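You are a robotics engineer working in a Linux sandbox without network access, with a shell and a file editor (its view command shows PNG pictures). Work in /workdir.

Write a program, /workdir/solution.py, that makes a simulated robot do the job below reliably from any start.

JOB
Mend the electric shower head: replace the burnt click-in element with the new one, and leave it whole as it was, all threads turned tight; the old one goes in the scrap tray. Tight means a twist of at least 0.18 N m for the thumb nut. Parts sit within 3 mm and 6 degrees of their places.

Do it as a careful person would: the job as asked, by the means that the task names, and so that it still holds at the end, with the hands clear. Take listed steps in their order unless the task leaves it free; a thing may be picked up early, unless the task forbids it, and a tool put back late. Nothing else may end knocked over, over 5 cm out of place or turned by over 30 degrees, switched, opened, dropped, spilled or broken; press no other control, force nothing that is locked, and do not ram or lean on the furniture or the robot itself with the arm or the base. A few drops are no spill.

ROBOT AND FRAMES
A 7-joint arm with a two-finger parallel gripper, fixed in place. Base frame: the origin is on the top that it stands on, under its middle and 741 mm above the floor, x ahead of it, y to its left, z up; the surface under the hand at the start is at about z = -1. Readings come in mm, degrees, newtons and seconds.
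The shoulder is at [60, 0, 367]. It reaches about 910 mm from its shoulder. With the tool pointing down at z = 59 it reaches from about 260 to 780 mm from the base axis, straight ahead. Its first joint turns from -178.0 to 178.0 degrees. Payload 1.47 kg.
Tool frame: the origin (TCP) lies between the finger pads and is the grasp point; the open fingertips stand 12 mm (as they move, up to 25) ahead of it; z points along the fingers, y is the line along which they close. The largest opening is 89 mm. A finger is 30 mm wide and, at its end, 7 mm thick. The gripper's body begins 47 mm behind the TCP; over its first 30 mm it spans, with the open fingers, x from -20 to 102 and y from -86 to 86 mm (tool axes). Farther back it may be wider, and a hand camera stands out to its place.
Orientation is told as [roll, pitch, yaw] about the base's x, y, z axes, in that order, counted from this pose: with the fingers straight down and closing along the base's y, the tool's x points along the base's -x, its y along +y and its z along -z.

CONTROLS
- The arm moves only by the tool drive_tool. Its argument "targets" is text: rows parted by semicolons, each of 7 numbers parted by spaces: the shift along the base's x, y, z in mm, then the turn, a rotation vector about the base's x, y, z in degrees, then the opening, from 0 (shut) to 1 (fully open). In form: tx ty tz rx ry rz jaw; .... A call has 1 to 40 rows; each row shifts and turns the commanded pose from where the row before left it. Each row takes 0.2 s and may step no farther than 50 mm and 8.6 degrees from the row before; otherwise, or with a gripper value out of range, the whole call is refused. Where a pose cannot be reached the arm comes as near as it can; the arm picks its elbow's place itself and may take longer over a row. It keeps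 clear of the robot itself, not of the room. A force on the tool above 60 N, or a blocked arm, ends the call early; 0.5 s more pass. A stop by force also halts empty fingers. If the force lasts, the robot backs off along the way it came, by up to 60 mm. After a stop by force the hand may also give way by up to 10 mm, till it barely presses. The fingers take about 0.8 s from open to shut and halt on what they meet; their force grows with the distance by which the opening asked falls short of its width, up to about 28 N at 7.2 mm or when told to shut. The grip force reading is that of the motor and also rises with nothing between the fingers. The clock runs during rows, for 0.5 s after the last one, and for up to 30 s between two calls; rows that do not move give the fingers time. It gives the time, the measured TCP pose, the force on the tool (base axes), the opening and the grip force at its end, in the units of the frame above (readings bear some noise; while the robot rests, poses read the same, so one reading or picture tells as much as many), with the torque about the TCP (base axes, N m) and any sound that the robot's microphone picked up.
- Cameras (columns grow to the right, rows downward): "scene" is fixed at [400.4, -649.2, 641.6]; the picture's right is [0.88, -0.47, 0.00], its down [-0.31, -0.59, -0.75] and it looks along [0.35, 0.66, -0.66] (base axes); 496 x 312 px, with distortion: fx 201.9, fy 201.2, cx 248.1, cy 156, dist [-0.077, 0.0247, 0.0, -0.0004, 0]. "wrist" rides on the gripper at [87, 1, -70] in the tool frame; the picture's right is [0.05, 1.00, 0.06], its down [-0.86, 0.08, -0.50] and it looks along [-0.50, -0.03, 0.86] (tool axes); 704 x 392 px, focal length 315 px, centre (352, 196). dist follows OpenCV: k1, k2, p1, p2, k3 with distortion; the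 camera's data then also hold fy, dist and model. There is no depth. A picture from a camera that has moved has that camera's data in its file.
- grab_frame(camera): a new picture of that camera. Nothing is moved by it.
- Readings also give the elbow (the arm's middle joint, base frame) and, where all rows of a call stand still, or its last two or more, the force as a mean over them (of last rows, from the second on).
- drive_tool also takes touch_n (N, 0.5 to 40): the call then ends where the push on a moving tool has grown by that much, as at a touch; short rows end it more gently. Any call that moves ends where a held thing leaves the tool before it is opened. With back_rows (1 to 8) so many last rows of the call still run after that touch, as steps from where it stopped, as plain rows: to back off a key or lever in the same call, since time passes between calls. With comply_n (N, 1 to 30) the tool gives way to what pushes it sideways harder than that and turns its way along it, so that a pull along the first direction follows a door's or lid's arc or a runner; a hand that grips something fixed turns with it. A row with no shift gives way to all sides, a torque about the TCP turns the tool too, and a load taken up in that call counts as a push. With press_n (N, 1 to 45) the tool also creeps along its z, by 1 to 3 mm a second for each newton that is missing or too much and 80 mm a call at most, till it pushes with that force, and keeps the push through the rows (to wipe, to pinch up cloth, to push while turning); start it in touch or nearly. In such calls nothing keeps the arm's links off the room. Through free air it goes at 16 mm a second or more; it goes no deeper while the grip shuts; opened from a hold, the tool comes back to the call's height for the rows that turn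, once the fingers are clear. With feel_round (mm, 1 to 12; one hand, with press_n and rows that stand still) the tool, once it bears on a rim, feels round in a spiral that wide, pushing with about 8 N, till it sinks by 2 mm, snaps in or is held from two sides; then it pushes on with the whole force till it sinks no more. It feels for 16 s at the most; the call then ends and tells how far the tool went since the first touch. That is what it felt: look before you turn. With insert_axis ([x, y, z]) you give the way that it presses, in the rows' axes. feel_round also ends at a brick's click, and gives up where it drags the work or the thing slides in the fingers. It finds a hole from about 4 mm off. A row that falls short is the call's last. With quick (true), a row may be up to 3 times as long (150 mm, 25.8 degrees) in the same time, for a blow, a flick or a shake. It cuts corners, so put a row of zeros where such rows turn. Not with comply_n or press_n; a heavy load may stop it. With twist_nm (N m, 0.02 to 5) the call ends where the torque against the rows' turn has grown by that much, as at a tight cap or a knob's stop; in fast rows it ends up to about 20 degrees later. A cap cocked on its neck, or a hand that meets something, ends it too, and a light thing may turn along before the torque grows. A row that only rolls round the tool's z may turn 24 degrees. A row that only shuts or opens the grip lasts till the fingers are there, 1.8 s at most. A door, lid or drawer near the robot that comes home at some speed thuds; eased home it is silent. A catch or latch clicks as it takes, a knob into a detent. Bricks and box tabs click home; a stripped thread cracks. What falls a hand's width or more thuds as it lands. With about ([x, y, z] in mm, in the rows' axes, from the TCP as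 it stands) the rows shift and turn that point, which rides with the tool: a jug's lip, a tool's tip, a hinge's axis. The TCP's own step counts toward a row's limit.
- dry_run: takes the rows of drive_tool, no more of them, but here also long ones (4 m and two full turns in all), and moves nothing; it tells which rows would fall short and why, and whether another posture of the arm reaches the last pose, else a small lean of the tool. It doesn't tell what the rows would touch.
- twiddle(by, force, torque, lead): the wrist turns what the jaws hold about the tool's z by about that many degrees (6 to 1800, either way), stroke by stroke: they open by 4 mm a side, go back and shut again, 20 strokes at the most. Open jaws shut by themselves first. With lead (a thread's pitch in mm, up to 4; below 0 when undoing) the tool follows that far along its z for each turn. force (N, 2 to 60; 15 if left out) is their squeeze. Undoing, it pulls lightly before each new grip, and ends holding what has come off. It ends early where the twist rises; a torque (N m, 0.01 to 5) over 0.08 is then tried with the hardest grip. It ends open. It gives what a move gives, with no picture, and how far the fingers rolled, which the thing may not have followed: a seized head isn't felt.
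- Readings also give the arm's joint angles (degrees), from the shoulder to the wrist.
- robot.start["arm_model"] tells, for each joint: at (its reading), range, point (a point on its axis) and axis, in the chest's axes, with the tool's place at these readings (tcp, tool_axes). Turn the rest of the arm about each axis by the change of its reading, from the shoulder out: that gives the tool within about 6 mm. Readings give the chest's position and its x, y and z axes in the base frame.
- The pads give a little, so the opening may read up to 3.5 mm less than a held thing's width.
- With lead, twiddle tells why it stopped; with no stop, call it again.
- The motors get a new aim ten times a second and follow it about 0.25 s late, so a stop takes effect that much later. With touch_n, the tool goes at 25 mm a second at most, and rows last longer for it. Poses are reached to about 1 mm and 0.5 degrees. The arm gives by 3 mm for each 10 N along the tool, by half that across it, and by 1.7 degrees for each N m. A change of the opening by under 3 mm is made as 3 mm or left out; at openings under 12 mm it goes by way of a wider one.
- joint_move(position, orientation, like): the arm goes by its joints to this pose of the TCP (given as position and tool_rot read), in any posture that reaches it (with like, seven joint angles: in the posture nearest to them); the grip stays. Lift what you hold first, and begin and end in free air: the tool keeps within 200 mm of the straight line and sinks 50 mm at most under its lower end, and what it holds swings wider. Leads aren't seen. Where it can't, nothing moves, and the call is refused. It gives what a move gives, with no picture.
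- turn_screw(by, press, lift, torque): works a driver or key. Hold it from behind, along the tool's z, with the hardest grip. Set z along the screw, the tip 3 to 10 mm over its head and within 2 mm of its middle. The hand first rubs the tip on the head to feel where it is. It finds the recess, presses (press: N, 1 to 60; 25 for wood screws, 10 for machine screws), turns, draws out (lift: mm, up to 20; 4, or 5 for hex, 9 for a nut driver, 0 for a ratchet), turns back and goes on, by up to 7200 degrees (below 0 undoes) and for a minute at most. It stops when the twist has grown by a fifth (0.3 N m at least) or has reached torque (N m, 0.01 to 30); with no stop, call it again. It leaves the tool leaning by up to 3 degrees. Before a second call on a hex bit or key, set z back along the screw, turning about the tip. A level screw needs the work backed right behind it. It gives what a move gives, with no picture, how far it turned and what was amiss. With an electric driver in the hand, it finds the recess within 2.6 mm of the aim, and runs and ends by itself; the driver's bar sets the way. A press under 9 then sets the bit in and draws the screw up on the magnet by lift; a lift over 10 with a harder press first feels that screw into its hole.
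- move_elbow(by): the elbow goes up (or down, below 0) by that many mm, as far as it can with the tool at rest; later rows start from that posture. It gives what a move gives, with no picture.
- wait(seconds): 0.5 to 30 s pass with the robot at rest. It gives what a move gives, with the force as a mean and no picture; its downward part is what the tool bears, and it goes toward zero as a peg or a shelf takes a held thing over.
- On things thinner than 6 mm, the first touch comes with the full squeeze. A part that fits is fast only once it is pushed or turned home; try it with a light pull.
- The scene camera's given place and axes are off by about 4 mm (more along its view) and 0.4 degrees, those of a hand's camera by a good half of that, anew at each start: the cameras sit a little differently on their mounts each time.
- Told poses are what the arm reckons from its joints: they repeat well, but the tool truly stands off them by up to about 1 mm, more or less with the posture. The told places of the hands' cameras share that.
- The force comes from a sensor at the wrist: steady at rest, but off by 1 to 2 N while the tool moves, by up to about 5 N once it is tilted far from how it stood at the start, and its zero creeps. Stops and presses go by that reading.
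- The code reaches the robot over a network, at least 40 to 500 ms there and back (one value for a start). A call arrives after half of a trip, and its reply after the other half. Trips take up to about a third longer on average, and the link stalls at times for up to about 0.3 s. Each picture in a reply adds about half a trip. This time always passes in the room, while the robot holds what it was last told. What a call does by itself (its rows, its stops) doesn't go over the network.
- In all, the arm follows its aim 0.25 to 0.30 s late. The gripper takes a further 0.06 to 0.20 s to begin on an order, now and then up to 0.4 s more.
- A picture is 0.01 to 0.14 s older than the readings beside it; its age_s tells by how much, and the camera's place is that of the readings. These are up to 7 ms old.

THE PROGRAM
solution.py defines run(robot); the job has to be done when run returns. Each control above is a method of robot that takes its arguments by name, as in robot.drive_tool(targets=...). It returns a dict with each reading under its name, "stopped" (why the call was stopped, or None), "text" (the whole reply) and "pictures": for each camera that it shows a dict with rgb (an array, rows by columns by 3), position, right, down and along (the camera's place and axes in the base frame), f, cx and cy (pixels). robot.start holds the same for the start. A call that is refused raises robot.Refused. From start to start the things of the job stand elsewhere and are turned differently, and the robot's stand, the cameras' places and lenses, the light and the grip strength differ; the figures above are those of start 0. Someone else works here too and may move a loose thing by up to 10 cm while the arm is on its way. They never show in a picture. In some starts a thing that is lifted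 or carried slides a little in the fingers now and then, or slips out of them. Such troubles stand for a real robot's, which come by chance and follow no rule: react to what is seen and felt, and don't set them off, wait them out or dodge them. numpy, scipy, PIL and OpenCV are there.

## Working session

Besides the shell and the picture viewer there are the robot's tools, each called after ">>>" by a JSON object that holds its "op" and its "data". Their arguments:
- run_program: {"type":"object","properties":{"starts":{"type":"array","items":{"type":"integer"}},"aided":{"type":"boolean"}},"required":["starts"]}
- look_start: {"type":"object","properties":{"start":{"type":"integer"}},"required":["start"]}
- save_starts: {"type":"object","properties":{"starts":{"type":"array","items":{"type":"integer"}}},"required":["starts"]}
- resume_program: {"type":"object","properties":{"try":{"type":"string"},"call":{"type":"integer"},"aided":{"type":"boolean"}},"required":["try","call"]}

Start 0 reads:
time: 0.0
position: [315.6, 415.7, 338.6]
tool_rot: [0.0, 0.0, 0.0]
wrist_force: [-0.1, -0.1, 0.0]
wrist_torque: [0.01, -0.01, 0.0]
width: 88.8
gripper_force: 0.1
joint angles: [52.4, 3.1, 6.2, 111.3, -0.4, 65.6, -121.3]
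elbow: [97.0, 57.0, 657.0]
chest position: [0.1, 0.1, 366.7]
chest axes: [[1.0, -0.0002, 0.0], [0.0002, 1.0, 0.0], [0.0, 0.0, 1.0]]
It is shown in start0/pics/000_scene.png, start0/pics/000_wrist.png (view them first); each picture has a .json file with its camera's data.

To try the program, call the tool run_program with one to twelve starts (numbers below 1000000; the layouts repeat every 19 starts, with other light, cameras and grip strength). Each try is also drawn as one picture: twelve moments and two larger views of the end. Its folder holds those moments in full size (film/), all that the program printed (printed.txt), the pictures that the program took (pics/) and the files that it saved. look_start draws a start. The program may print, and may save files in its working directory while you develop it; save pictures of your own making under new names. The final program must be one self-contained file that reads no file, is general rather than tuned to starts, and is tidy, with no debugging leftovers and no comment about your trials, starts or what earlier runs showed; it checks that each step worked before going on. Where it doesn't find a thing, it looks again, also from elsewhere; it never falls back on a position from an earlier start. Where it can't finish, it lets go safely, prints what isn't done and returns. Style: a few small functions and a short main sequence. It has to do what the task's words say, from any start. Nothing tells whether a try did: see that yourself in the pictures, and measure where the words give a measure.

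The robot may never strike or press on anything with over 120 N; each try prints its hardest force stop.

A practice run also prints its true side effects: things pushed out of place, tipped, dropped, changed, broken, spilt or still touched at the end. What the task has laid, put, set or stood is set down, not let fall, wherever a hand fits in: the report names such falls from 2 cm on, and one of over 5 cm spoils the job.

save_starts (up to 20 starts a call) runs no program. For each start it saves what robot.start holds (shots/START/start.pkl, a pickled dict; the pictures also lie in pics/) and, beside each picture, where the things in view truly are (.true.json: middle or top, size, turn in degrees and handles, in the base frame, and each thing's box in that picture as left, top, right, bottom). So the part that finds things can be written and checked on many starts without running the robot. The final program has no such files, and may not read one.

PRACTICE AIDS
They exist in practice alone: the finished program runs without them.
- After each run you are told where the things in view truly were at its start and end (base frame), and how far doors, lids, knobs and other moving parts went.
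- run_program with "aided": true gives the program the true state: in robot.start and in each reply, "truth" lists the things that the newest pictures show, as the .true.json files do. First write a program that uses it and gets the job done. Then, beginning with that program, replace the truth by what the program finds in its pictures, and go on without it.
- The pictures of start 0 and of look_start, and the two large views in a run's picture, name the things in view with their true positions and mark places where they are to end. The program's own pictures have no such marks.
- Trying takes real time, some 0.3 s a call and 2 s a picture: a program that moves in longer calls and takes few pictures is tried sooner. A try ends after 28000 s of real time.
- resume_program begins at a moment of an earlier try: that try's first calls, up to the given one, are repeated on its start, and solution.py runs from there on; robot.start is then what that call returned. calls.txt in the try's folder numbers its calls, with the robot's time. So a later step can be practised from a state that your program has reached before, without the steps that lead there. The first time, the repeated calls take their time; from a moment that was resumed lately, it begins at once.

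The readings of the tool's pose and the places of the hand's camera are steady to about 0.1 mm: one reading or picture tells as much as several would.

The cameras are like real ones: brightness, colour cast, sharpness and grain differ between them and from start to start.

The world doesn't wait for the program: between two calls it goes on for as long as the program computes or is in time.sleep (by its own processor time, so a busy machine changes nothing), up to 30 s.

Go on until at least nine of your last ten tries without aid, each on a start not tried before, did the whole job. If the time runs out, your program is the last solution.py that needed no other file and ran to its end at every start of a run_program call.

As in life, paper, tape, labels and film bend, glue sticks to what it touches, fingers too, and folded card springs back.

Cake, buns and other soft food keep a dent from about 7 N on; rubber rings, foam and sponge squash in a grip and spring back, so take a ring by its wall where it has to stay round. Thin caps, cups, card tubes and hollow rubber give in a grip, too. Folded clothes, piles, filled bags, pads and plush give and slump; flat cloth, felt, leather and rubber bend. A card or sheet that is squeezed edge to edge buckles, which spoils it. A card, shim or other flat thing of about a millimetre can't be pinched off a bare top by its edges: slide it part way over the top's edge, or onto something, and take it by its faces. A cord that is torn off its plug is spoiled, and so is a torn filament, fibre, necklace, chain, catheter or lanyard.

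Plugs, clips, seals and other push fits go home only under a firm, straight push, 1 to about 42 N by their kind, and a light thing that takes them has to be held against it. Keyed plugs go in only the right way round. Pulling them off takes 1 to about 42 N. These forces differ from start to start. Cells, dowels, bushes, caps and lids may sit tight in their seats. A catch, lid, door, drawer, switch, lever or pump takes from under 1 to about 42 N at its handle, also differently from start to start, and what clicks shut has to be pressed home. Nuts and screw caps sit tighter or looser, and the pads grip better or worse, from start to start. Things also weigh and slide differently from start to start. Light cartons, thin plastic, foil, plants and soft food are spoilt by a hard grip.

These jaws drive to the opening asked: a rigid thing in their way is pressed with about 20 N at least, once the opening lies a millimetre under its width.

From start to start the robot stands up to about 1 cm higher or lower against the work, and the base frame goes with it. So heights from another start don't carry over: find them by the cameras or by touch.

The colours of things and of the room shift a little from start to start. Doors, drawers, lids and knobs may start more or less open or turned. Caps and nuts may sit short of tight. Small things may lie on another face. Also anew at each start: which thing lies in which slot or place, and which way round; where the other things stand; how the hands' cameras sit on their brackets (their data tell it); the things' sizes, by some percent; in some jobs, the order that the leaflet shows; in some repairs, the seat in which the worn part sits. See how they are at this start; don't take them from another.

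```bash
cd /workdir; ls -laR . | head -50; cat start0/pics/*.json; nproc; free -g
```

```text
.:
total 16
drwxr-xr-x  4 agent agent 4096 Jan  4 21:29 .
drwxr-xr-x 22 root  root  4096 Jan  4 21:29 ..
drwxr-xr-x  2 agent agent 4096 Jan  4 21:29 pics
drwxr-xr-x  3 agent agent 4096 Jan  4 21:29 start0

./pics:
total 8
drwxr-xr-x 2 agent agent 4096 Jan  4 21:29 .
drwxr-xr-x 4 agent agent 4096 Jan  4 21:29 ..

./start0:
total 12
drwxr-xr-x 3 agent agent 4096 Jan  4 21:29 .
drwxr-xr-x 4 agent agent 4096 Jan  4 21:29 ..
drwxr-xr-x 2 agent agent 4096 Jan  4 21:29 pics

./start0/pics:
total 648
drwxr-xr-x 2 agent agent   4096 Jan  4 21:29 .
drwxr-xr-x 3 agent agent   4096 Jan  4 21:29 ..
-rw-r--r-- 1 agent agent    271 Jan  1  1970 000_scene.json
-rw-r--r-- 1 agent agent 257472 Jan  1  1970 000_scene.png
-rw-r--r-- 1 agent agent    196 Jan  1  1970 000_wrist.json
-rw-r--r-- 1 agent agent 388900 Jan  1  1970 000_wrist.png
{"position": [400.4, -649.2, 641.6], "right": [0.8833, -0.4688, 0.0], "down": [-0.3117, -0.5871, -0.7471], "along": [0.3503, 0.6599, -0.6647], "f": 201.9, "cx": 248.1, "cy": 156.0, "fy": 201.2, "dist": [-0.077, 0.0247, 0.0, -0.0004, 0], "model": "radial", "age_s": 0.067}{"position": [228.6, 414.9, 409.7], "right": [-0.0531, 0.9965, -0.0641], "down": [0.8629, 0.0782, 0.4994], "along": [0.5027, -0.0288, -0.864], "f": 315.3, "cx": 352.0, "cy": 196.0, "age_s": 0.039}2
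               total        used        free      shared  buff/cache   available
Mem:               3           0           3           0           0           3
Swap:              0           0           0
```

View /workdir/start0/pics/000_scene.png

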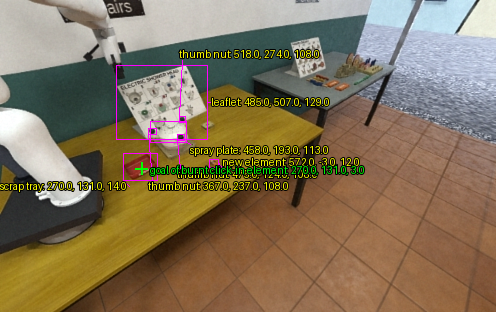

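View /workdir/start0/pics/000_wrist.png

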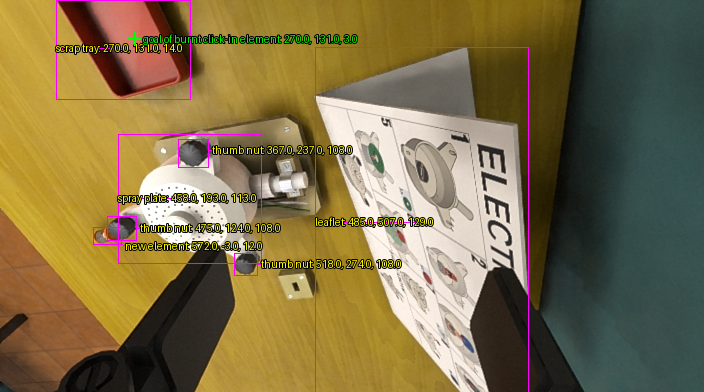

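>>> {"op": "save_starts", "data": {"starts": [0,1,2,3,4,5,6,7,8,9,10,11,12,13,14,15,16,17,18]}}

```text
shots/0: start.pkl, pics/000_scene.true.json, pics/000_wrist.true.json
shots/1: start.pkl, pics/000_scene.true.json, pics/000_wrist.true.json
shots/2: start.pkl, pics/000_scene.true.json, pics/000_wrist.true.json
shots/3: start.pkl, pics/000_scene.true.json, pics/000_wrist.true.json
shots/4: start.pkl, pics/000_scene.true.json, pics/000_wrist.true.json
shots/5: start.pkl, pics/000_scene.true.json, pics/000_wrist.true.json
shots/6: start.pkl, pics/000_scene.true.json, pics/000_wrist.true.json
shots/7: start.pkl, pics/000_scene.true.json, pics/000_wrist.true.json
shots/8: start.pkl, pics/000_scene.true.json, pics/000_wrist.true.json
shots/9: start.pkl, pics/000_scene.true.json, pics/000_wrist.true.json
shots/10: start.pkl, pics/000_scene.true.json, pics/000_wrist.true.json
shots/11: start.pkl, pics/000_scene.true.json, pics/000_wrist.true.json
shots/12: start.pkl, pics/000_scene.true.json, pics/000_wrist.true.json
shots/13: start.pkl, pics/000_scene.true.json, pics/000_wrist.true.json
shots/14: start.pkl, pics/000_scene.true.json, pics/000_wrist.true.json
shots/15: start.pkl, pics/000_scene.true.json, pics/000_wrist.true.json
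shots/16: start.pkl, pics/000_scene.true.json, pics/000_wrist.true.json
shots/17: start.pkl, pics/000_scene.true.json, pics/000_wrist.true.json
shots/18: start.pkl, pics/000_scene.true.json, pics/000_wrist.true.json
```

>>> {"op": "look_start", "data": {"start": 1}}

```text
time: 0.0
position: [281.4, 326.0, 350.2]
tool_rot: [0.0, 0.0, -0.1]
wrist_force: [-0.2, -0.2, 0.1]
wrist_torque: [0.02, -0.02, 0.0]
width: 88.8
gripper_force: 0.0
joint angles: [47.8, -15.4, 7.3, 128.9, 2.1, 66.4, -125.9]
elbow: [36.9, -16.1, 663.1]
chest position: [-0.1, 0.1, 366.9]
chest axes: [[1.0, -0.0004, 0.0], [0.0004, 1.0, 0.0], [0.0, 0.0, 1.0]]
pictures: runs/002_start1/pics/000_scene.png, runs/002_start1/pics/000_wrist.png
```

```bash
cd /workdir; ls -R shots/0; cat shots/0/pics/*.true.json; python3 -c "
import pickle
d=pickle.load(open('shots/0/start.pkl','rb'))
for k,v in d.items():
    if k!='pictures': print(k,':',v)
print({c:{k:(v if k!='rgb' else v.shape) for k,v in p.items()} for c,p in d['pictures'].items()})
"; python3 -c "import cv2,scipy,numpy;print(cv2.__version__,scipy.__version__,numpy.__version__)"; pip list 2>/dev/null
```

```text
shots/0:
pics
start.pkl

shots/0/pics:
000_scene.json
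000_scene.png
000_scene.true.json
000_wrist.json
000_wrist.png
000_wrist.true.json
{"time_s": 0.0, "things": [{"name": "spray plate", "centre": [458.0, 193.0, 113.0], "size": [186.0, 168.0, 40.0], "yaw": 14.0, "tilt": 0, "foot_top_z": [93.0, 133.0], "box": [150, 121, 186, 142]}, {"name": "new element", "centre": [572.0, -3.0, 12.0], "size": [28.0, 28.0, 50.0], "yaw": -66.0, "tilt": 94, "foot_top_z": [-4.0, 28.0], "box": [209, 159, 218, 167]}, {"name": "thumb nut", "centre": [475.0, 124.0, 108.0], "size": [25.0, 25.0, 20.0], "yaw": 142.0, "tilt": 0, "foot_top_z": [98.0, 118.0], "box": [177, 134, 184, 140]}, {"name": "thumb nut", "centre": [518.0, 274.0, 108.0], "size": [25.0, 25.0, 20.0], "yaw": 14.0, "tilt": 0, "foot_top_z": [97.0, 118.0], "box": [179, 116, 185, 122]}, {"name": "thumb nut", "centre": [367.0, 237.0, 108.0], "size": [25.0, 25.0, 20.0], "yaw": -135.0, "tilt": 0, "foot_top_z": [98.0, 118.0], "box": [148, 128, 156, 134]}, {"name": "scrap tray", "top": [270.0, 131.0, 3.0], "size": [113.0, 91.0], "yaw": 17.0}, {"name": "leaflet", "centre": [485.0, 507.0, 129.0], "size": [410.0, 188.0, 259.0], "yaw": 20.0, "tilt": 0, "foot_top_z": [-1.0, 259.0], "box": [116, 65, 207, 139]}, {"name": "scrap tray", "centre": [270.0, 131.0, 14.0], "size": [119.0, 97.0, 29.0], "yaw": 17.0, "tilt": 0, "foot_top_z": [-1.0, 28.0], "box": [123, 153, 157, 180]}]}{"time_s": 0.0, "things": [{"name": "spray plate", "centre": [458.0, 193.0, 113.0], "size": [186.0, 168.0, 40.0], "yaw": 14.0, "tilt": 0, "foot_top_z": [93.0, 133.0], "box": [118, 134, 261, 263]}, {"name": "new element", "centre": [572.0, -3.0, 12.0], "size": [28.0, 28.0, 50.0], "yaw": -66.0, "tilt": 94, "foot_top_z": [-4.0, 28.0], "box": [93, 227, 121, 244]}, {"name": "thumb nut", "centre": [475.0, 124.0, 108.0], "size": [25.0,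 25.0, 20.0], "yaw": 142.0, "tilt": 0, "foot_top_z": [98.0, 118.0], "box": [107, 216, 136, 240]}, {"name": "thumb nut", "centre": [518.0, 274.0, 108.0], "size": [25.0, 25.0, 20.0], "yaw": 14.0, "tilt": 0, "foot_top_z": [97.0, 118.0], "box": [234, 253, 257, 275]}, {"name": "thumb nut", "centre": [367.0, 237.0, 108.0], "size": [25.0, 25.0, 20.0], "yaw": -135.0, "tilt": 0, "foot_top_z": [98.0, 118.0], "box": [178, 139, 208, 167]}, {"name": "scrap tray", "top": [270.0, 131.0, 3.0], "size": [113.0, 91.0], "yaw": 17.0}, {"name": "leaflet", "centre": [485.0, 507.0, 129.0], "size": [410.0, 188.0, 259.0], "yaw": 20.0, "tilt": 0, "foot_top_z": [-1.0, 259.0], "box": [315, 47, 528, 392]}, {"name": "scrap tray", "centre": [270.0, 131.0, 14.0], "size": [119.0, 97.0, 29.0], "yaw": 17.0, "tilt": 0, "foot_top_z": [-1.0, 28.0], "box": [56, 0, 190, 99]}]}stopped : None
text : time: 0.0
position: [315.6, 415.7, 338.6]
tool_rot: [0.0, 0.0, 0.0]
wrist_force: [-0.1, -0.1, 0.0]
wrist_torque: [0.01, -0.01, 0.0]
width: 88.8
gripper_force: 0.1
joint angles: [52.4, 3.1, 6.2, 111.3, -0.4, 65.6, -121.3]
elbow: [97.0, 57.0, 657.0]
chest position: [0.1, 0.1, 366.7]
chest axes: [[1.0, -0.0002, 0.0], [0.0002, 1.0, 0.0], [0.0, 0.0, 1.0]]
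time : 0.0
position : [315.6, 415.7, 338.6]
tool_rot : [0.0, 0.0, 0.0]
wrist_force : [-0.1, -0.1, 0.0]
wrist_torque : [0.01, -0.01, 0.0]
width : 88.8
gripper_force : 0.1
joint angles : [52.4, 3.1, 6.2, 111.3, -0.4, 65.6, -121.3]
elbow : [97.0, 57.0, 657.0]
chest position : [0.1, 0.1, 366.7]
chest axes : [[1.0, -0.0002, 0.0], [0.0002, 1.0, 0.0], [0.0, 0.0, 1.0]]
arm_model : {'at': [52.39, 3.14, 6.17, 111.33, -0.38, 65.57, -121.33], 'range': [[-175.0, 175.0], [-116.0, 118.0], [-175.0, 175.0], [-3.0, 181.0], [-175.0, 175.0], [-95.0, 178.0], [-175.0, 175.0]], 'point': [[60.0, 0.0, 0.0], [60.0, 0.0, 0.0], [69.8, 12.7, 292.6], [97.1, 57.5, 289.7], [276.2, 351.0, 218.5], [276.2, 351.0, 218.5], [315.6, 415.9, 121.5]], 'axis': [[0.0, 0.0, 1.0], [-0.7921, 0.6103, 0.0], [0.0335, 0.0434, 0.9985], [-0.8531, 0.5217, 0.0059], [0.4728, 0.7779, -0.4139], [-0.8546, 0.5194, -0.0002], [0.0, -0.0004, -1.0]], 'slides': [False, False, False, False, False, False, False], 'tcp': [315.6, 415.9, -28.3], 'tool_axes': [[-1.0, -0.0006, 0.0], [-0.0006, 1.0, -0.0004], [0.0, -0.0004, -1.0]]}
{'scene': {'position': array([ 400.4, -649.2,  641.6]), 'right': array([ 0.8833, -0.4688,  0.    ]), 'down': array([-0.3117, -0.5871, -0.7471]), 'along': array([ 0.3503,  0.6599, -0.6647]), 'f': 201.9, 'cx': 248.1, 'cy': 156.0, 'fy': 201.2, 'dist': array([-0.077 ,  0.0247,  0.    , -0.0004,  0.    ]), 'model': 'radial', 'age_s': 0.067, 'rgb': (312, 496, 3)}, 'wrist': {'position': array([228.6, 414.9, 409.7]), 'right': array([-0.0531,  0.9965, -0.0641]), 'down': array([0.8629, 0.0782, 0.4994]), 'along': array([ 0.5027, -0.0288, -0.864 ]), 'f': 315.3, 'cx': 352.0, 'cy': 196.0, 'age_s': 0.039, 'rgb': (392, 704, 3)}}
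4.12.0 1.16.1 2.3.5
```

View /workdir/runs/002_start1/pics/000_wrist.png

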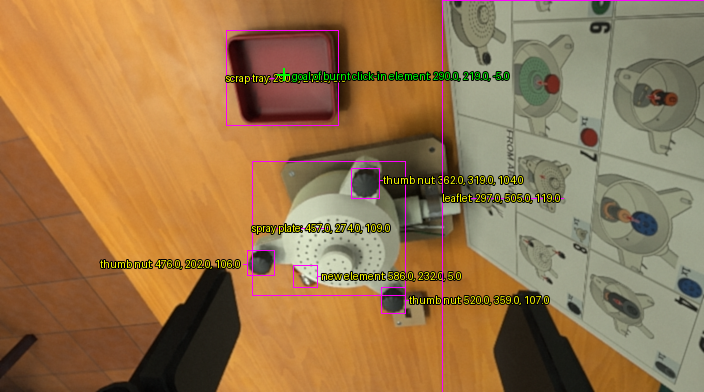

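View /workdir/runs/002_start1/pics/000_scene.png

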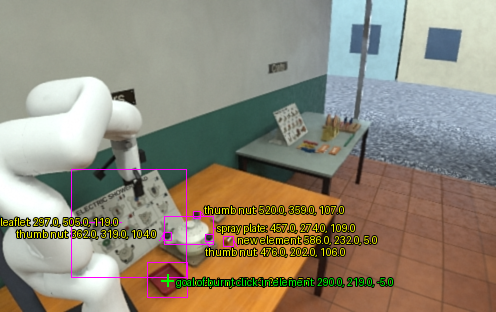

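```bash
cd /workdir; mkdir -p tmp; cat > tmp/mont.py <<'E'
import cv2,sys,numpy as np
def mont(files,out,cols,scale=1.0,labels=None):
    ims=[]
    for i,f in enumerate(files):
        im=cv2.imread(f) if isinstance(f,str) else f
        im=cv2.resize(im,None,fx=scale,fy=scale,interpolation=cv2.INTER_AREA if scale<1 else cv2.INTER_CUBIC)
        cv2.putText(im,str(labels[i] if labels else i),(5,18),0,0.6,(0,255,255),2)
        ims.append(im)
    h=max(i.shape[0] for i in ims);w=max(i.shape[1] for i in ims)
    rows=(len(ims)+cols-1)//cols
    M=np.zeros((rows*h,cols*w,3),np.uint8)
    for i,im in enumerate(ims):
        M[i//cols*h:i//cols*h+im.shape[0],i%cols*w:i%cols*w+im.shape[1]]=im
    cv2.imwrite(out,M)
if __name__=='__main__':
    import os
    mont(sys.argv[4:],sys.argv[1],int(sys.argv[2]),float(sys.argv[3]),[os.path.basename(f)[:-4] for f in sys.argv[4:]])
E
cd tmp; python3 -c "
from mont import *
mont([f'../shots/{i}/pics/000_wrist.png' for i in range(9)],'m1.png',3,0.9)
mont([f'../shots/{i}/pics/000_wrist.png' for i in range(9,19)],'m2.png',3,0.9,list(range(9,19)))
mont([f'../shots/{i}/pics/000_scene.png' for i in range(19)],'m3.png',4,1)
import json,pickle
for i in range(19):
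    d=pickle.load(open(f'../shots/{i}/start.pkl','rb'))
    print('START',i,d['position'],d['tool_rot'],d['joint angles'],d['pictures']['wrist']['f'],d['pictures']['wrist'].get('dist'),d['pictures']['scene']['position'],d['pictures']['scene']['f'])
    seen=set()
    for c in ['scene','wrist']:
        for t in json.load(open(f'../shots/{i}/pics/000_{c}.true.json'))['things']:
            t.pop('box',None)
            s=' '.join(str(v) for v in t.values())
            if s not in seen: print('   ',s)
            seen.add(s)
"
```

```text
START 0 [315.6, 415.7, 338.6] [0.0, 0.0, 0.0] [52.4, 3.1, 6.2, 111.3, -0.4, 65.6, -121.3] 315.3 None [ 400.4 -649.2  641.6] 201.9
    spray plate [458.0, 193.0, 113.0] [186.0, 168.0, 40.0] 14.0 0 [93.0, 133.0]
    new element [572.0, -3.0, 12.0] [28.0, 28.0, 50.0] -66.0 94 [-4.0, 28.0]
    thumb nut [475.0, 124.0, 108.0] [25.0, 25.0, 20.0] 142.0 0 [98.0, 118.0]
    thumb nut [518.0, 274.0, 108.0] [25.0, 25.0, 20.0] 14.0 0 [97.0, 118.0]
    thumb nut [367.0, 237.0, 108.0] [25.0, 25.0, 20.0] -135.0 0 [98.0, 118.0]
    scrap tray [270.0, 131.0, 3.0] [113.0, 91.0] 17.0
    leaflet [485.0, 507.0, 129.0] [410.0, 188.0, 259.0] 20.0 0 [-1.0, 259.0]
    scrap tray [270.0, 131.0, 14.0] [119.0, 97.0, 29.0] 17.0 0 [-1.0, 28.0]
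START 1 [281.4, 326.0, 350.2] [0.0, 0.0, -0.1] [47.8, -15.4, 7.3, 128.9, 2.1, 66.4, -125.9] 366.7 None [  50.8 -499.2  798.5] 271.8
    spray plate [457.0, 274.0, 109.0] [195.0, 177.0, 42.0] 14.0 0 [88.0, 130.0]
    new element [586.0, 232.0, 5.0] [30.0, 30.0, 53.0] 19.0 94 [-12.0, 22.0]
    thumb nut [476.0, 202.0, 106.0] [27.0, 27.0, 21.0] 97.0 0 [95.0, 116.0]
    thumb nut [520.0, 359.0, 107.0] [27.0, 27.0, 21.0] 83.0 0 [96.0, 117.0]
    thumb nut [362.0, 319.0, 104.0] [27.0, 27.0, 21.0] 14.0 0 [94.0, 115.0]
    scrap tray [290.0, 219.0, -5.0] [108.0, 91.0] 95.0
    leaflet [297.0, 505.0, 119.0] [404.0, 185.0, 255.0] 15.0 0 [-8.0, 247.0]
    scrap tray [290.0, 219.0, 5.0] [113.0, 97.0, 28.0] 95.0 0 [-8.0, 19.0]
START 2 [261.7, 369.5, 397.1] [0.1, -0.1, 0.0] [55.1, -11.4, 5.7, 117.5, 1.1, 73.8, -119.7] 357.6 None [ 220.9 -499.5  803.5] 187.6
    spray plate [426.0, 252.0, 115.0] [206.0, 186.0, 44.0] 9.0 0 [93.0, 137.0]
    new element [604.0, 306.0, 6.0] [31.0, 31.0, 56.0] 29.0 94 [-12.0, 24.0]
    thumb nut [438.0, 175.0, 112.0] [28.0, 28.0, 23.0] -84.0 0 [100.0, 123.0]
    thumb nut [499.0, 336.0, 111.0] [28.0, 28.0, 23.0] -31.0 0 [99.0, 122.0]
    thumb nut [329.0, 308.0, 110.0] [28.0, 28.0, 23.0] 9.0 0 [98.0, 121.0]
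    scrap tray [266.0, 329.0, -4.0] [110.0, 94.0] -2.0
    leaflet [362.0, 584.0, 128.0] [430.0, 197.0, 272.0] 2.0 0 [-8.0, 263.0]
    scrap tray [266.0, 329.0, 7.0] [116.0, 100.0, 30.0] -2.0 0 [-8.0, 22.0]
START 3 [287.3, -395.0, 326.4] [0.0, 0.0, 0.1] [-61.3, -2.4, 1.2, 119.8, 0.1, 62.6, 119.8] 302.1 None [ 220.  -649.7  638.9] 201.1
    spray plate [199.0, -395.0, 111.0] [198.0, 179.0, 43.0] -87.0 0 [89.0, 132.0]
    new element [181.0, -527.0, 5.0] [30.0, 30.0, 53.0] 147.0 94 [-12.0, 22.0]
    thumb nut [124.0, -399.0, 105.0] [27.0, 27.0, 22.0] -87.0 0 [95.0, 116.0]
    thumb nut [272.0, -473.0, 105.0] [27.0, 27.0, 22.0] -87.0 0 [95.0, 116.0]
    thumb nut [262.0, -308.0, 107.0] [27.0, 27.0, 22.0] -65.0 0 [96.0, 117.0]
    scrap tray [206.0, -120.0, -5.0] [107.0, 87.0] -79.0
    leaflet [493.0, -436.0, 131.0] [441.0, 202.0, 279.0] -99.0 0 [-9.0, 270.0]
    scrap tray [206.0, -120.0, 5.0] [113.0, 93.0, 28.0] -79.0 0 [-9.0, 19.0]
START 4 [167.6, -453.7, 401.2] [-0.1, 0.1, 0.0] [-77.2, -2.6, 0.6, 107.7, -0.1, 74.9, 103.4] 333.1 None [ 399.8 -499.8  808.9] 289.4
    spray plate [452.0, -238.0, 121.0] [203.0, 183.0, 44.0] 170.0 0 [99.0, 143.0]
    new element [247.0, -161.0, 13.0] [31.0, 31.0, 55.0] 120.0 94 [-4.0, 31.0]
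    thumb nut [466.0, -162.0, 117.0] [28.0, 28.0, 22.0] 180.0 0 [105.0, 128.0]
    thumb nut [357.0, -292.0, 117.0] [28.0, 28.0, 22.0] -178.0 0 [105.0, 128.0]
    thumb nut [523.0, -322.0, 116.0] [28.0, 28.0, 22.0] 170.0 0 [104.0, 127.0]
    scrap tray [680.0, -212.0, 3.0] [110.0, 89.0] -164.0
    leaflet [429.0, -561.0, 136.0] [434.0, 199.0, 274.0] 176.0 0 [-1.0, 274.0]
START 5 [410.3, 294.5, 367.0] [0.1, 0.0, 0.1] [34.4, -3.7, 5.5, 114.4, 0.4, 69.1, -140.4] 341.8 None [ 400.4 -499.   633.6] 291.7
    spray plate [518.0, -40.0, 104.0] [186.0, 168.0, 40.0] -11.0 0 [84.0, 124.0]
    new element [660.0, -51.0, 4.0] [28.0, 28.0, 50.0] 66.0 94 [-12.0, 20.0]
    thumb nut [504.0, -109.0, 100.0] [25.0, 25.0, 20.0] -17.0 0 [90.0, 111.0]
    thumb nut [606.0, 8.0, 99.0] [25.0, 25.0, 20.0] -11.0 0 [89.0, 110.0]
    thumb nut [454.0, 37.0, 100.0] [25.0, 25.0, 20.0] -127.0 0 [90.0, 110.0]
    scrap tray [308.0, 33.0, -5.0] [111.0, 94.0] 27.0
    leaflet [531.0, 269.0, 115.0] [391.0, 179.0, 247.0] -7.0 0 [-9.0, 238.0]
START 6 [387.5, -232.5, 363.4] [0.0, 0.0, 0.0] [-54.2, -15.0, 17.1, 125.8, 4.7, 68.7, 140.7] 348.4 None [  50.6 -499.2  643.1] 290.8
    spray plate [469.0, -106.0, 114.0] [195.0, 177.0, 42.0] -30.0 0 [93.0, 135.0]
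    new element [621.0, -231.0, 10.0] [30.0, 30.0, 53.0] -15.0 94 [-7.0, 27.0]
    thumb nut [432.0, -170.0, 110.0] [27.0, 27.0, 21.0] 30.0 0 [100.0, 121.0]
    thumb nut [574.0, -88.0, 110.0] [27.0, 27.0, 21.0] -48.0 0 [99.0, 121.0]
    thumb nut [432.0, -7.0, 109.0] [27.0, 27.0, 21.0] -30.0 0 [98.0, 120.0]
    scrap tray [352.0, 72.0, 0.0] [113.0, 93.0] -130.0
START 7 [445.6, 126.9, 318.1] [0.2, 0.0, -0.1] [94.2, -33.5, -66.0, 128.9, -32.5, 69.5, -135.1] 296.1 None [ 399.8 -649.2  806.4] 269.0
    spray plate [594.0, 172.0, 118.0] [201.0, 182.0, 43.0] 0.0 0 [96.0, 140.0]
    new element [813.0, 331.0, 11.0] [31.0, 31.0, 54.0] -37.0 94 [-6.0, 28.0]
    thumb nut [593.0, 96.0, 114.0] [27.0, 27.0, 22.0] -120.0 0 [103.0, 126.0]
    thumb nut [678.0, 241.0, 113.0] [27.0, 27.0, 22.0] -132.0 0 [102.0, 124.0]
    thumb nut [510.0, 242.0, 114.0] [27.0, 27.0, 22.0] -15.0 0 [103.0, 125.0]
    scrap tray [369.0, 166.0, 1.0] [114.0, 91.0] -158.0
    scrap tray [369.0, 166.0, 11.0] [120.0, 97.0, 28.0] -158.0 0 [-3.0, 25.0]
    leaflet [504.0, 488.0, 140.0] [452.0, 207.0, 286.0] -2.0 0 [-3.0, 283.0]
START 8 [390.8, 37.6, 391.4] [0.0, 0.0, -0.1] [79.1, -53.6, -48.8, 130.1, -37.3, 91.3, -135.9] 369.1 None [ 220.5 -649.5  804.5] 252.8
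    spray plate [432.0, -79.0, 116.0] [206.0, 187.0, 44.0] -35.0 0 [94.0, 139.0]
    new element [488.0, -165.0, 7.0] [31.0, 31.0, 56.0] 36.0 94 [-11.0, 25.0]
    thumb nut [388.0, -144.0, 112.0] [28.0, 28.0, 23.0] 14.0 0 [101.0, 124.0]
    thumb nut [544.0, -70.0, 112.0] [28.0, 28.0, 23.0] 7.0 0 [101.0, 124.0]
    thumb nut [402.0, 28.0, 112.0] [28.0, 28.0, 23.0] -162.0 0 [100.0, 123.0]
    scrap tray [245.0, 37.0, -3.0] [109.0, 92.0] 151.0
    leaflet [596.0, 175.0, 130.0] [435.0, 199.0, 275.0] -47.0 0 [-7.0, 268.0]
    scrap tray [245.0, 37.0, 8.0] [115.0, 98.0, 30.0] 151.0 0 [-7.0, 23.0]
START 9 [377.3, 104.1, 400.3] [0.1, 0.0, 0.1] [66.8, -37.5, -36.5, 130.6, -21.4, 81.6, -140.5] 356.2 None [ 399.5 -499.2  639.1] 248.1
    spray plate [523.0, 69.0, 110.0] [183.0, 166.0, 39.0] -12.0 0 [90.0, 130.0]
    new element [706.0, 186.0, 11.0] [28.0, 28.0, 50.0] 133.0 94 [-10.0, 32.0]
    thumb nut [509.0, 1.0, 106.0] [25.0, 25.0, 20.0] 26.0 0 [96.0, 116.0]
    thumb nut [610.0, 116.0, 106.0] [25.0, 25.0, 20.0] -63.0 0 [96.0, 116.0]
    thumb nut [460.0, 146.0, 105.0] [25.0, 25.0, 20.0] -12.0 0 [95.0, 115.0]
    scrap tray [345.0, 117.0, 2.0] [111.0, 87.0] -2.0
    scrap tray [345.0, 117.0, 13.0] [117.0, 93.0, 30.0] -2.0 0 [-2.0, 28.0]
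START 10 [368.5, 276.4, 384.6] [0.0, 0.0, 0.0] [36.0, -12.4, 5.3, 120.4, 1.2, 71.9, -139.2] 307.1 None [ 220.2 -499.   808.3] 258.1
    spray plate [575.0, 106.0, 119.0] [198.0, 179.0, 43.0] -5.0 0 [98.0, 141.0]
    new element [865.0, 132.0, 14.0] [30.0, 30.0, 54.0] -135.0 94 [-3.0, 31.0]
    thumb nut [569.0, 31.0, 114.0] [27.0, 27.0, 22.0] -5.0 0 [103.0, 125.0]
    thumb nut [663.0, 168.0, 114.0] [27.0, 27.0, 22.0] -5.0 0 [103.0, 125.0]
    thumb nut [498.0, 181.0, 116.0] [27.0, 27.0, 22.0] -93.0 0 [105.0, 127.0]
    scrap tray [385.0, 214.0, 4.0] [106.0, 90.0] 51.0
    scrap tray [385.0, 214.0, 15.0] [111.0, 96.0, 29.0] 51.0 0 [0.0, 29.0]
START 11 [502.2, 14.8, 376.8] [-0.1, 0.0, 0.0] [89.5, -33.7, -71.2, 114.2, -32.4, 79.8, -151.7] 345.7 None [ 400.5 -499.1  640.1] 229.9
    spray plate [433.0, 69.0, 111.0] [184.0, 167.0, 40.0] -15.0 0 [91.0, 130.0]
    new element [468.0, -40.0, 11.0] [28.0, 28.0, 50.0] 148.0 94 [-5.0, 27.0]
    thumb nut [415.0, 1.0, 106.0] [25.0, 25.0, 20.0] -15.0 0 [96.0, 116.0]
    thumb nut [523.0, 111.0, 106.0] [25.0, 25.0, 20.0] -15.0 0 [96.0, 116.0]
    thumb nut [374.0, 150.0, 107.0] [25.0, 25.0, 20.0] -153.0 0 [97.0, 117.0]
    scrap tray [202.0, 208.0, 2.0] [111.0, 89.0] -1.0
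START 12 [292.0, 385.2, 363.9] [0.0, 0.0, 0.0] [52.9, -5.0, 5.8, 116.4, 0.5, 68.6, -121.5] 295.8 None [ 399.5 -499.   633.2] 244.1
    spray plate [402.0, 224.0, 104.0] [186.0, 168.0, 40.0] 5.0 0 [84.0, 124.0]
    new element [357.0, 94.0, 4.0] [28.0, 28.0, 50.0] -169.0 94 [-12.0, 20.0]
    thumb nut [408.0, 153.0, 100.0] [25.0, 25.0, 20.0] -168.0 0 [90.0, 111.0]
    thumb nut [474.0, 294.0, 99.0] [25.0, 25.0, 20.0] 5.0 0 [89.0, 109.0]
    thumb nut [319.0, 280.0, 100.0] [25.0, 25.0, 20.0] 131.0 0 [90.0, 110.0]
    scrap tray [199.0, 218.0, -5.0] [107.0, 90.0] -176.0
    leaflet [370.0, 584.0, 122.0] [415.0, 190.0, 262.0] 4.0 0 [-9.0, 253.0]
    scrap tray [199.0, 218.0, 5.0] [113.0, 95.0, 29.0] -176.0 0 [-9.0, 20.0]
START 13 [195.6, 399.0, 361.4] [0.0, 0.0, 0.0] [64.1, -10.4, 6.6, 122.4, 1.3, 68.0, -109.9] 351.2 None [399.6 499.7 641.2] 212.4
    spray plate [515.0, 354.0, 113.0] [192.0, 174.0, 41.0] 13.0 0 [92.0, 133.0]
    new element [770.0, 415.0, 10.0] [29.0, 29.0, 52.0] 57.0 94 [-6.0, 27.0]
    thumb nut [532.0, 284.0, 108.0] [26.0, 26.0, 21.0] 129.0 0 [97.0, 119.0]
    thumb nut [577.0, 437.0, 109.0] [26.0, 26.0, 21.0] 127.0 0 [98.0, 120.0]
    thumb nut [421.0, 400.0, 108.0] [26.0, 26.0, 21.0] 13.0 0 [97.0, 118.0]
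    scrap tray [321.0, 287.0, 1.0] [107.0, 87.0] 111.0
    leaflet [338.0, 623.0, 133.0] [433.0, 199.0, 274.0] 10.0 0 [-3.0, 270.0]
    scrap tray [321.0, 287.0, 11.0] [113.0, 93.0, 30.0] 111.0 0 [-3.0, 26.0]
START 14 [241.2, 423.2, 336.0] [0.0, 0.0, 0.0] [59.7, -2.1, 7.0, 117.8, 0.3, 64.2, -113.4] 299.8 None [ 219.9 -498.9  809. ] 209.4
    spray plate [458.0, 122.0, 120.0] [201.0, 182.0, 43.0] -4.0 0 [99.0, 142.0]
    new element [390.0, 34.0, 14.0] [31.0, 31.0, 54.0] -146.0 95 [-9.0, 36.0]
    thumb nut [453.0, 46.0, 117.0] [27.0, 27.0, 22.0] -112.0 0 [106.0, 128.0]
    thumb nut [546.0, 186.0, 116.0] [27.0, 27.0, 22.0] 105.0 0 [105.0, 127.0]
    thumb nut [378.0, 197.0, 115.0] [27.0, 27.0, 22.0] -4.0 0 [104.0, 126.0]
    scrap tray [300.0, 189.0, 3.0] [106.0, 90.0] 104.0
    leaflet [427.0, 413.0, 139.0] [442.0, 203.0, 279.0] 2.0 0 [-1.0, 278.0]
    scrap tray [300.0, 189.0, 14.0] [112.0, 96.0, 29.0] 104.0 0 [-1.0, 29.0]
START 15 [483.6, 218.4, 382.9] [0.0, 0.0, 0.0] [21.7, -0.4, 5.6, 108.2, 0.0, 72.2, -152.7] 300.9 None [ 220.3 -499.2  800.7] 274.0
    spray plate [507.0, 92.0, 112.0] [201.0, 182.0, 43.0] 4.0 0 [91.0, 134.0]
    new element [701.0, 287.0, 6.0] [31.0, 31.0, 54.0] 51.0 94 [-12.0, 23.0]
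    thumb nut [512.0, 16.0, 107.0] [27.0, 27.0, 22.0] 4.0 0 [96.0, 118.0]
    thumb nut [585.0, 168.0, 107.0] [27.0, 27.0, 22.0] 4.0 0 [96.0, 118.0]
    thumb nut [418.0, 155.0, 108.0] [27.0, 27.0, 22.0] 79.0 0 [97.0, 119.0]
    scrap tray [338.0, 56.0, -4.0] [113.0, 88.0] 160.0
    leaflet [405.0, 414.0, 124.0] [421.0, 193.0, 266.0] 6.0 0 [-8.0, 257.0]
    scrap tray [338.0, 56.0, 6.0] [119.0, 94.0, 29.0] 160.0 0 [-8.0, 21.0]
START 16 [312.5, -274.7, 346.2] [0.0, 0.0, 0.0] [-52.6, -19.4, 4.6, 133.2, 1.7, 66.1, 131.1] 344.6 None [ 400.6 -649.2  647.2] 276.0
    spray plate [537.0, -18.0, 119.0] [203.0, 183.0, 44.0] -11.0 0 [97.0, 140.0]
    new element [689.0, 59.0, 11.0] [31.0, 31.0, 55.0] -136.0 94 [-6.0, 29.0]
    thumb nut [522.0, -94.0, 114.0] [28.0, 28.0, 22.0] 165.0 0 [103.0, 125.0]
    thumb nut [633.0, 35.0, 113.0] [28.0, 28.0, 22.0] -11.0 0 [102.0, 124.0]
    thumb nut [466.0, 66.0, 113.0] [28.0, 28.0, 22.0] -11.0 0 [102.0, 124.0]
    scrap tray [342.0, 86.0, 1.0] [111.0, 90.0] -93.0
START 17 [427.2, -178.3, 381.3] [0.0, 0.0, 0.1] [-50.1, -14.6, 21.7, 122.0, 5.6, 71.6, 149.1] 322.1 None [  50.9 -499.7  642.4] 235.9
    spray plate [541.0, 178.0, 113.0] [187.0, 169.0, 40.0] 0.0 0 [93.0, 133.0]
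    new element [682.0, 186.0, 13.0] [28.0, 28.0, 50.0] 75.0 94 [-3.0, 29.0]
    thumb nut [541.0, 107.0, 110.0] [25.0, 25.0, 21.0] -123.0 0 [100.0, 120.0]
    thumb nut [619.0, 242.0, 109.0] [25.0, 25.0, 21.0] -26.0 0 [99.0, 120.0]
    thumb nut [463.0, 242.0, 109.0] [25.0, 25.0, 21.0] 36.0 0 [99.0, 120.0]
    scrap tray [333.0, 238.0, 4.0] [106.0, 91.0] -11.0
START 18 [410.7, 340.9, 323.7] [0.0, 0.0, -0.1] [37.1, 4.0, 7.3, 112.9, -0.6, 63.2, -135.3] 303.2 None [ 219.9 -498.9  642.8] 279.3
    spray plate [476.0, 121.0, 114.0] [194.0, 175.0, 42.0] 10.0 0 [93.0, 134.0]
    new element [572.0, 244.0, 10.0] [29.0, 29.0, 52.0] -178.0 94 [-7.0, 27.0]
    thumb nut [488.0, 48.0, 111.0] [26.0, 26.0, 21.0] 94.0 0 [100.0, 121.0]
    thumb nut [544.0, 200.0, 109.0] [26.0, 26.0, 21.0] -179.0 0 [98.0, 120.0]
    thumb nut [385.0, 173.0, 109.0] [26.0, 26.0, 21.0] -101.0 0 [99.0, 120.0]
    scrap tray [267.0, 200.0, 1.0] [110.0, 91.0] 30.0
    leaflet [416.0, 474.0, 138.0] [447.0, 205.0, 283.0] 11.0 0 [-3.0, 279.0]
    scrap tray [267.0, 200.0, 11.0] [116.0, 96.0, 29.0] 30.0 0 [-3.0, 26.0]
```

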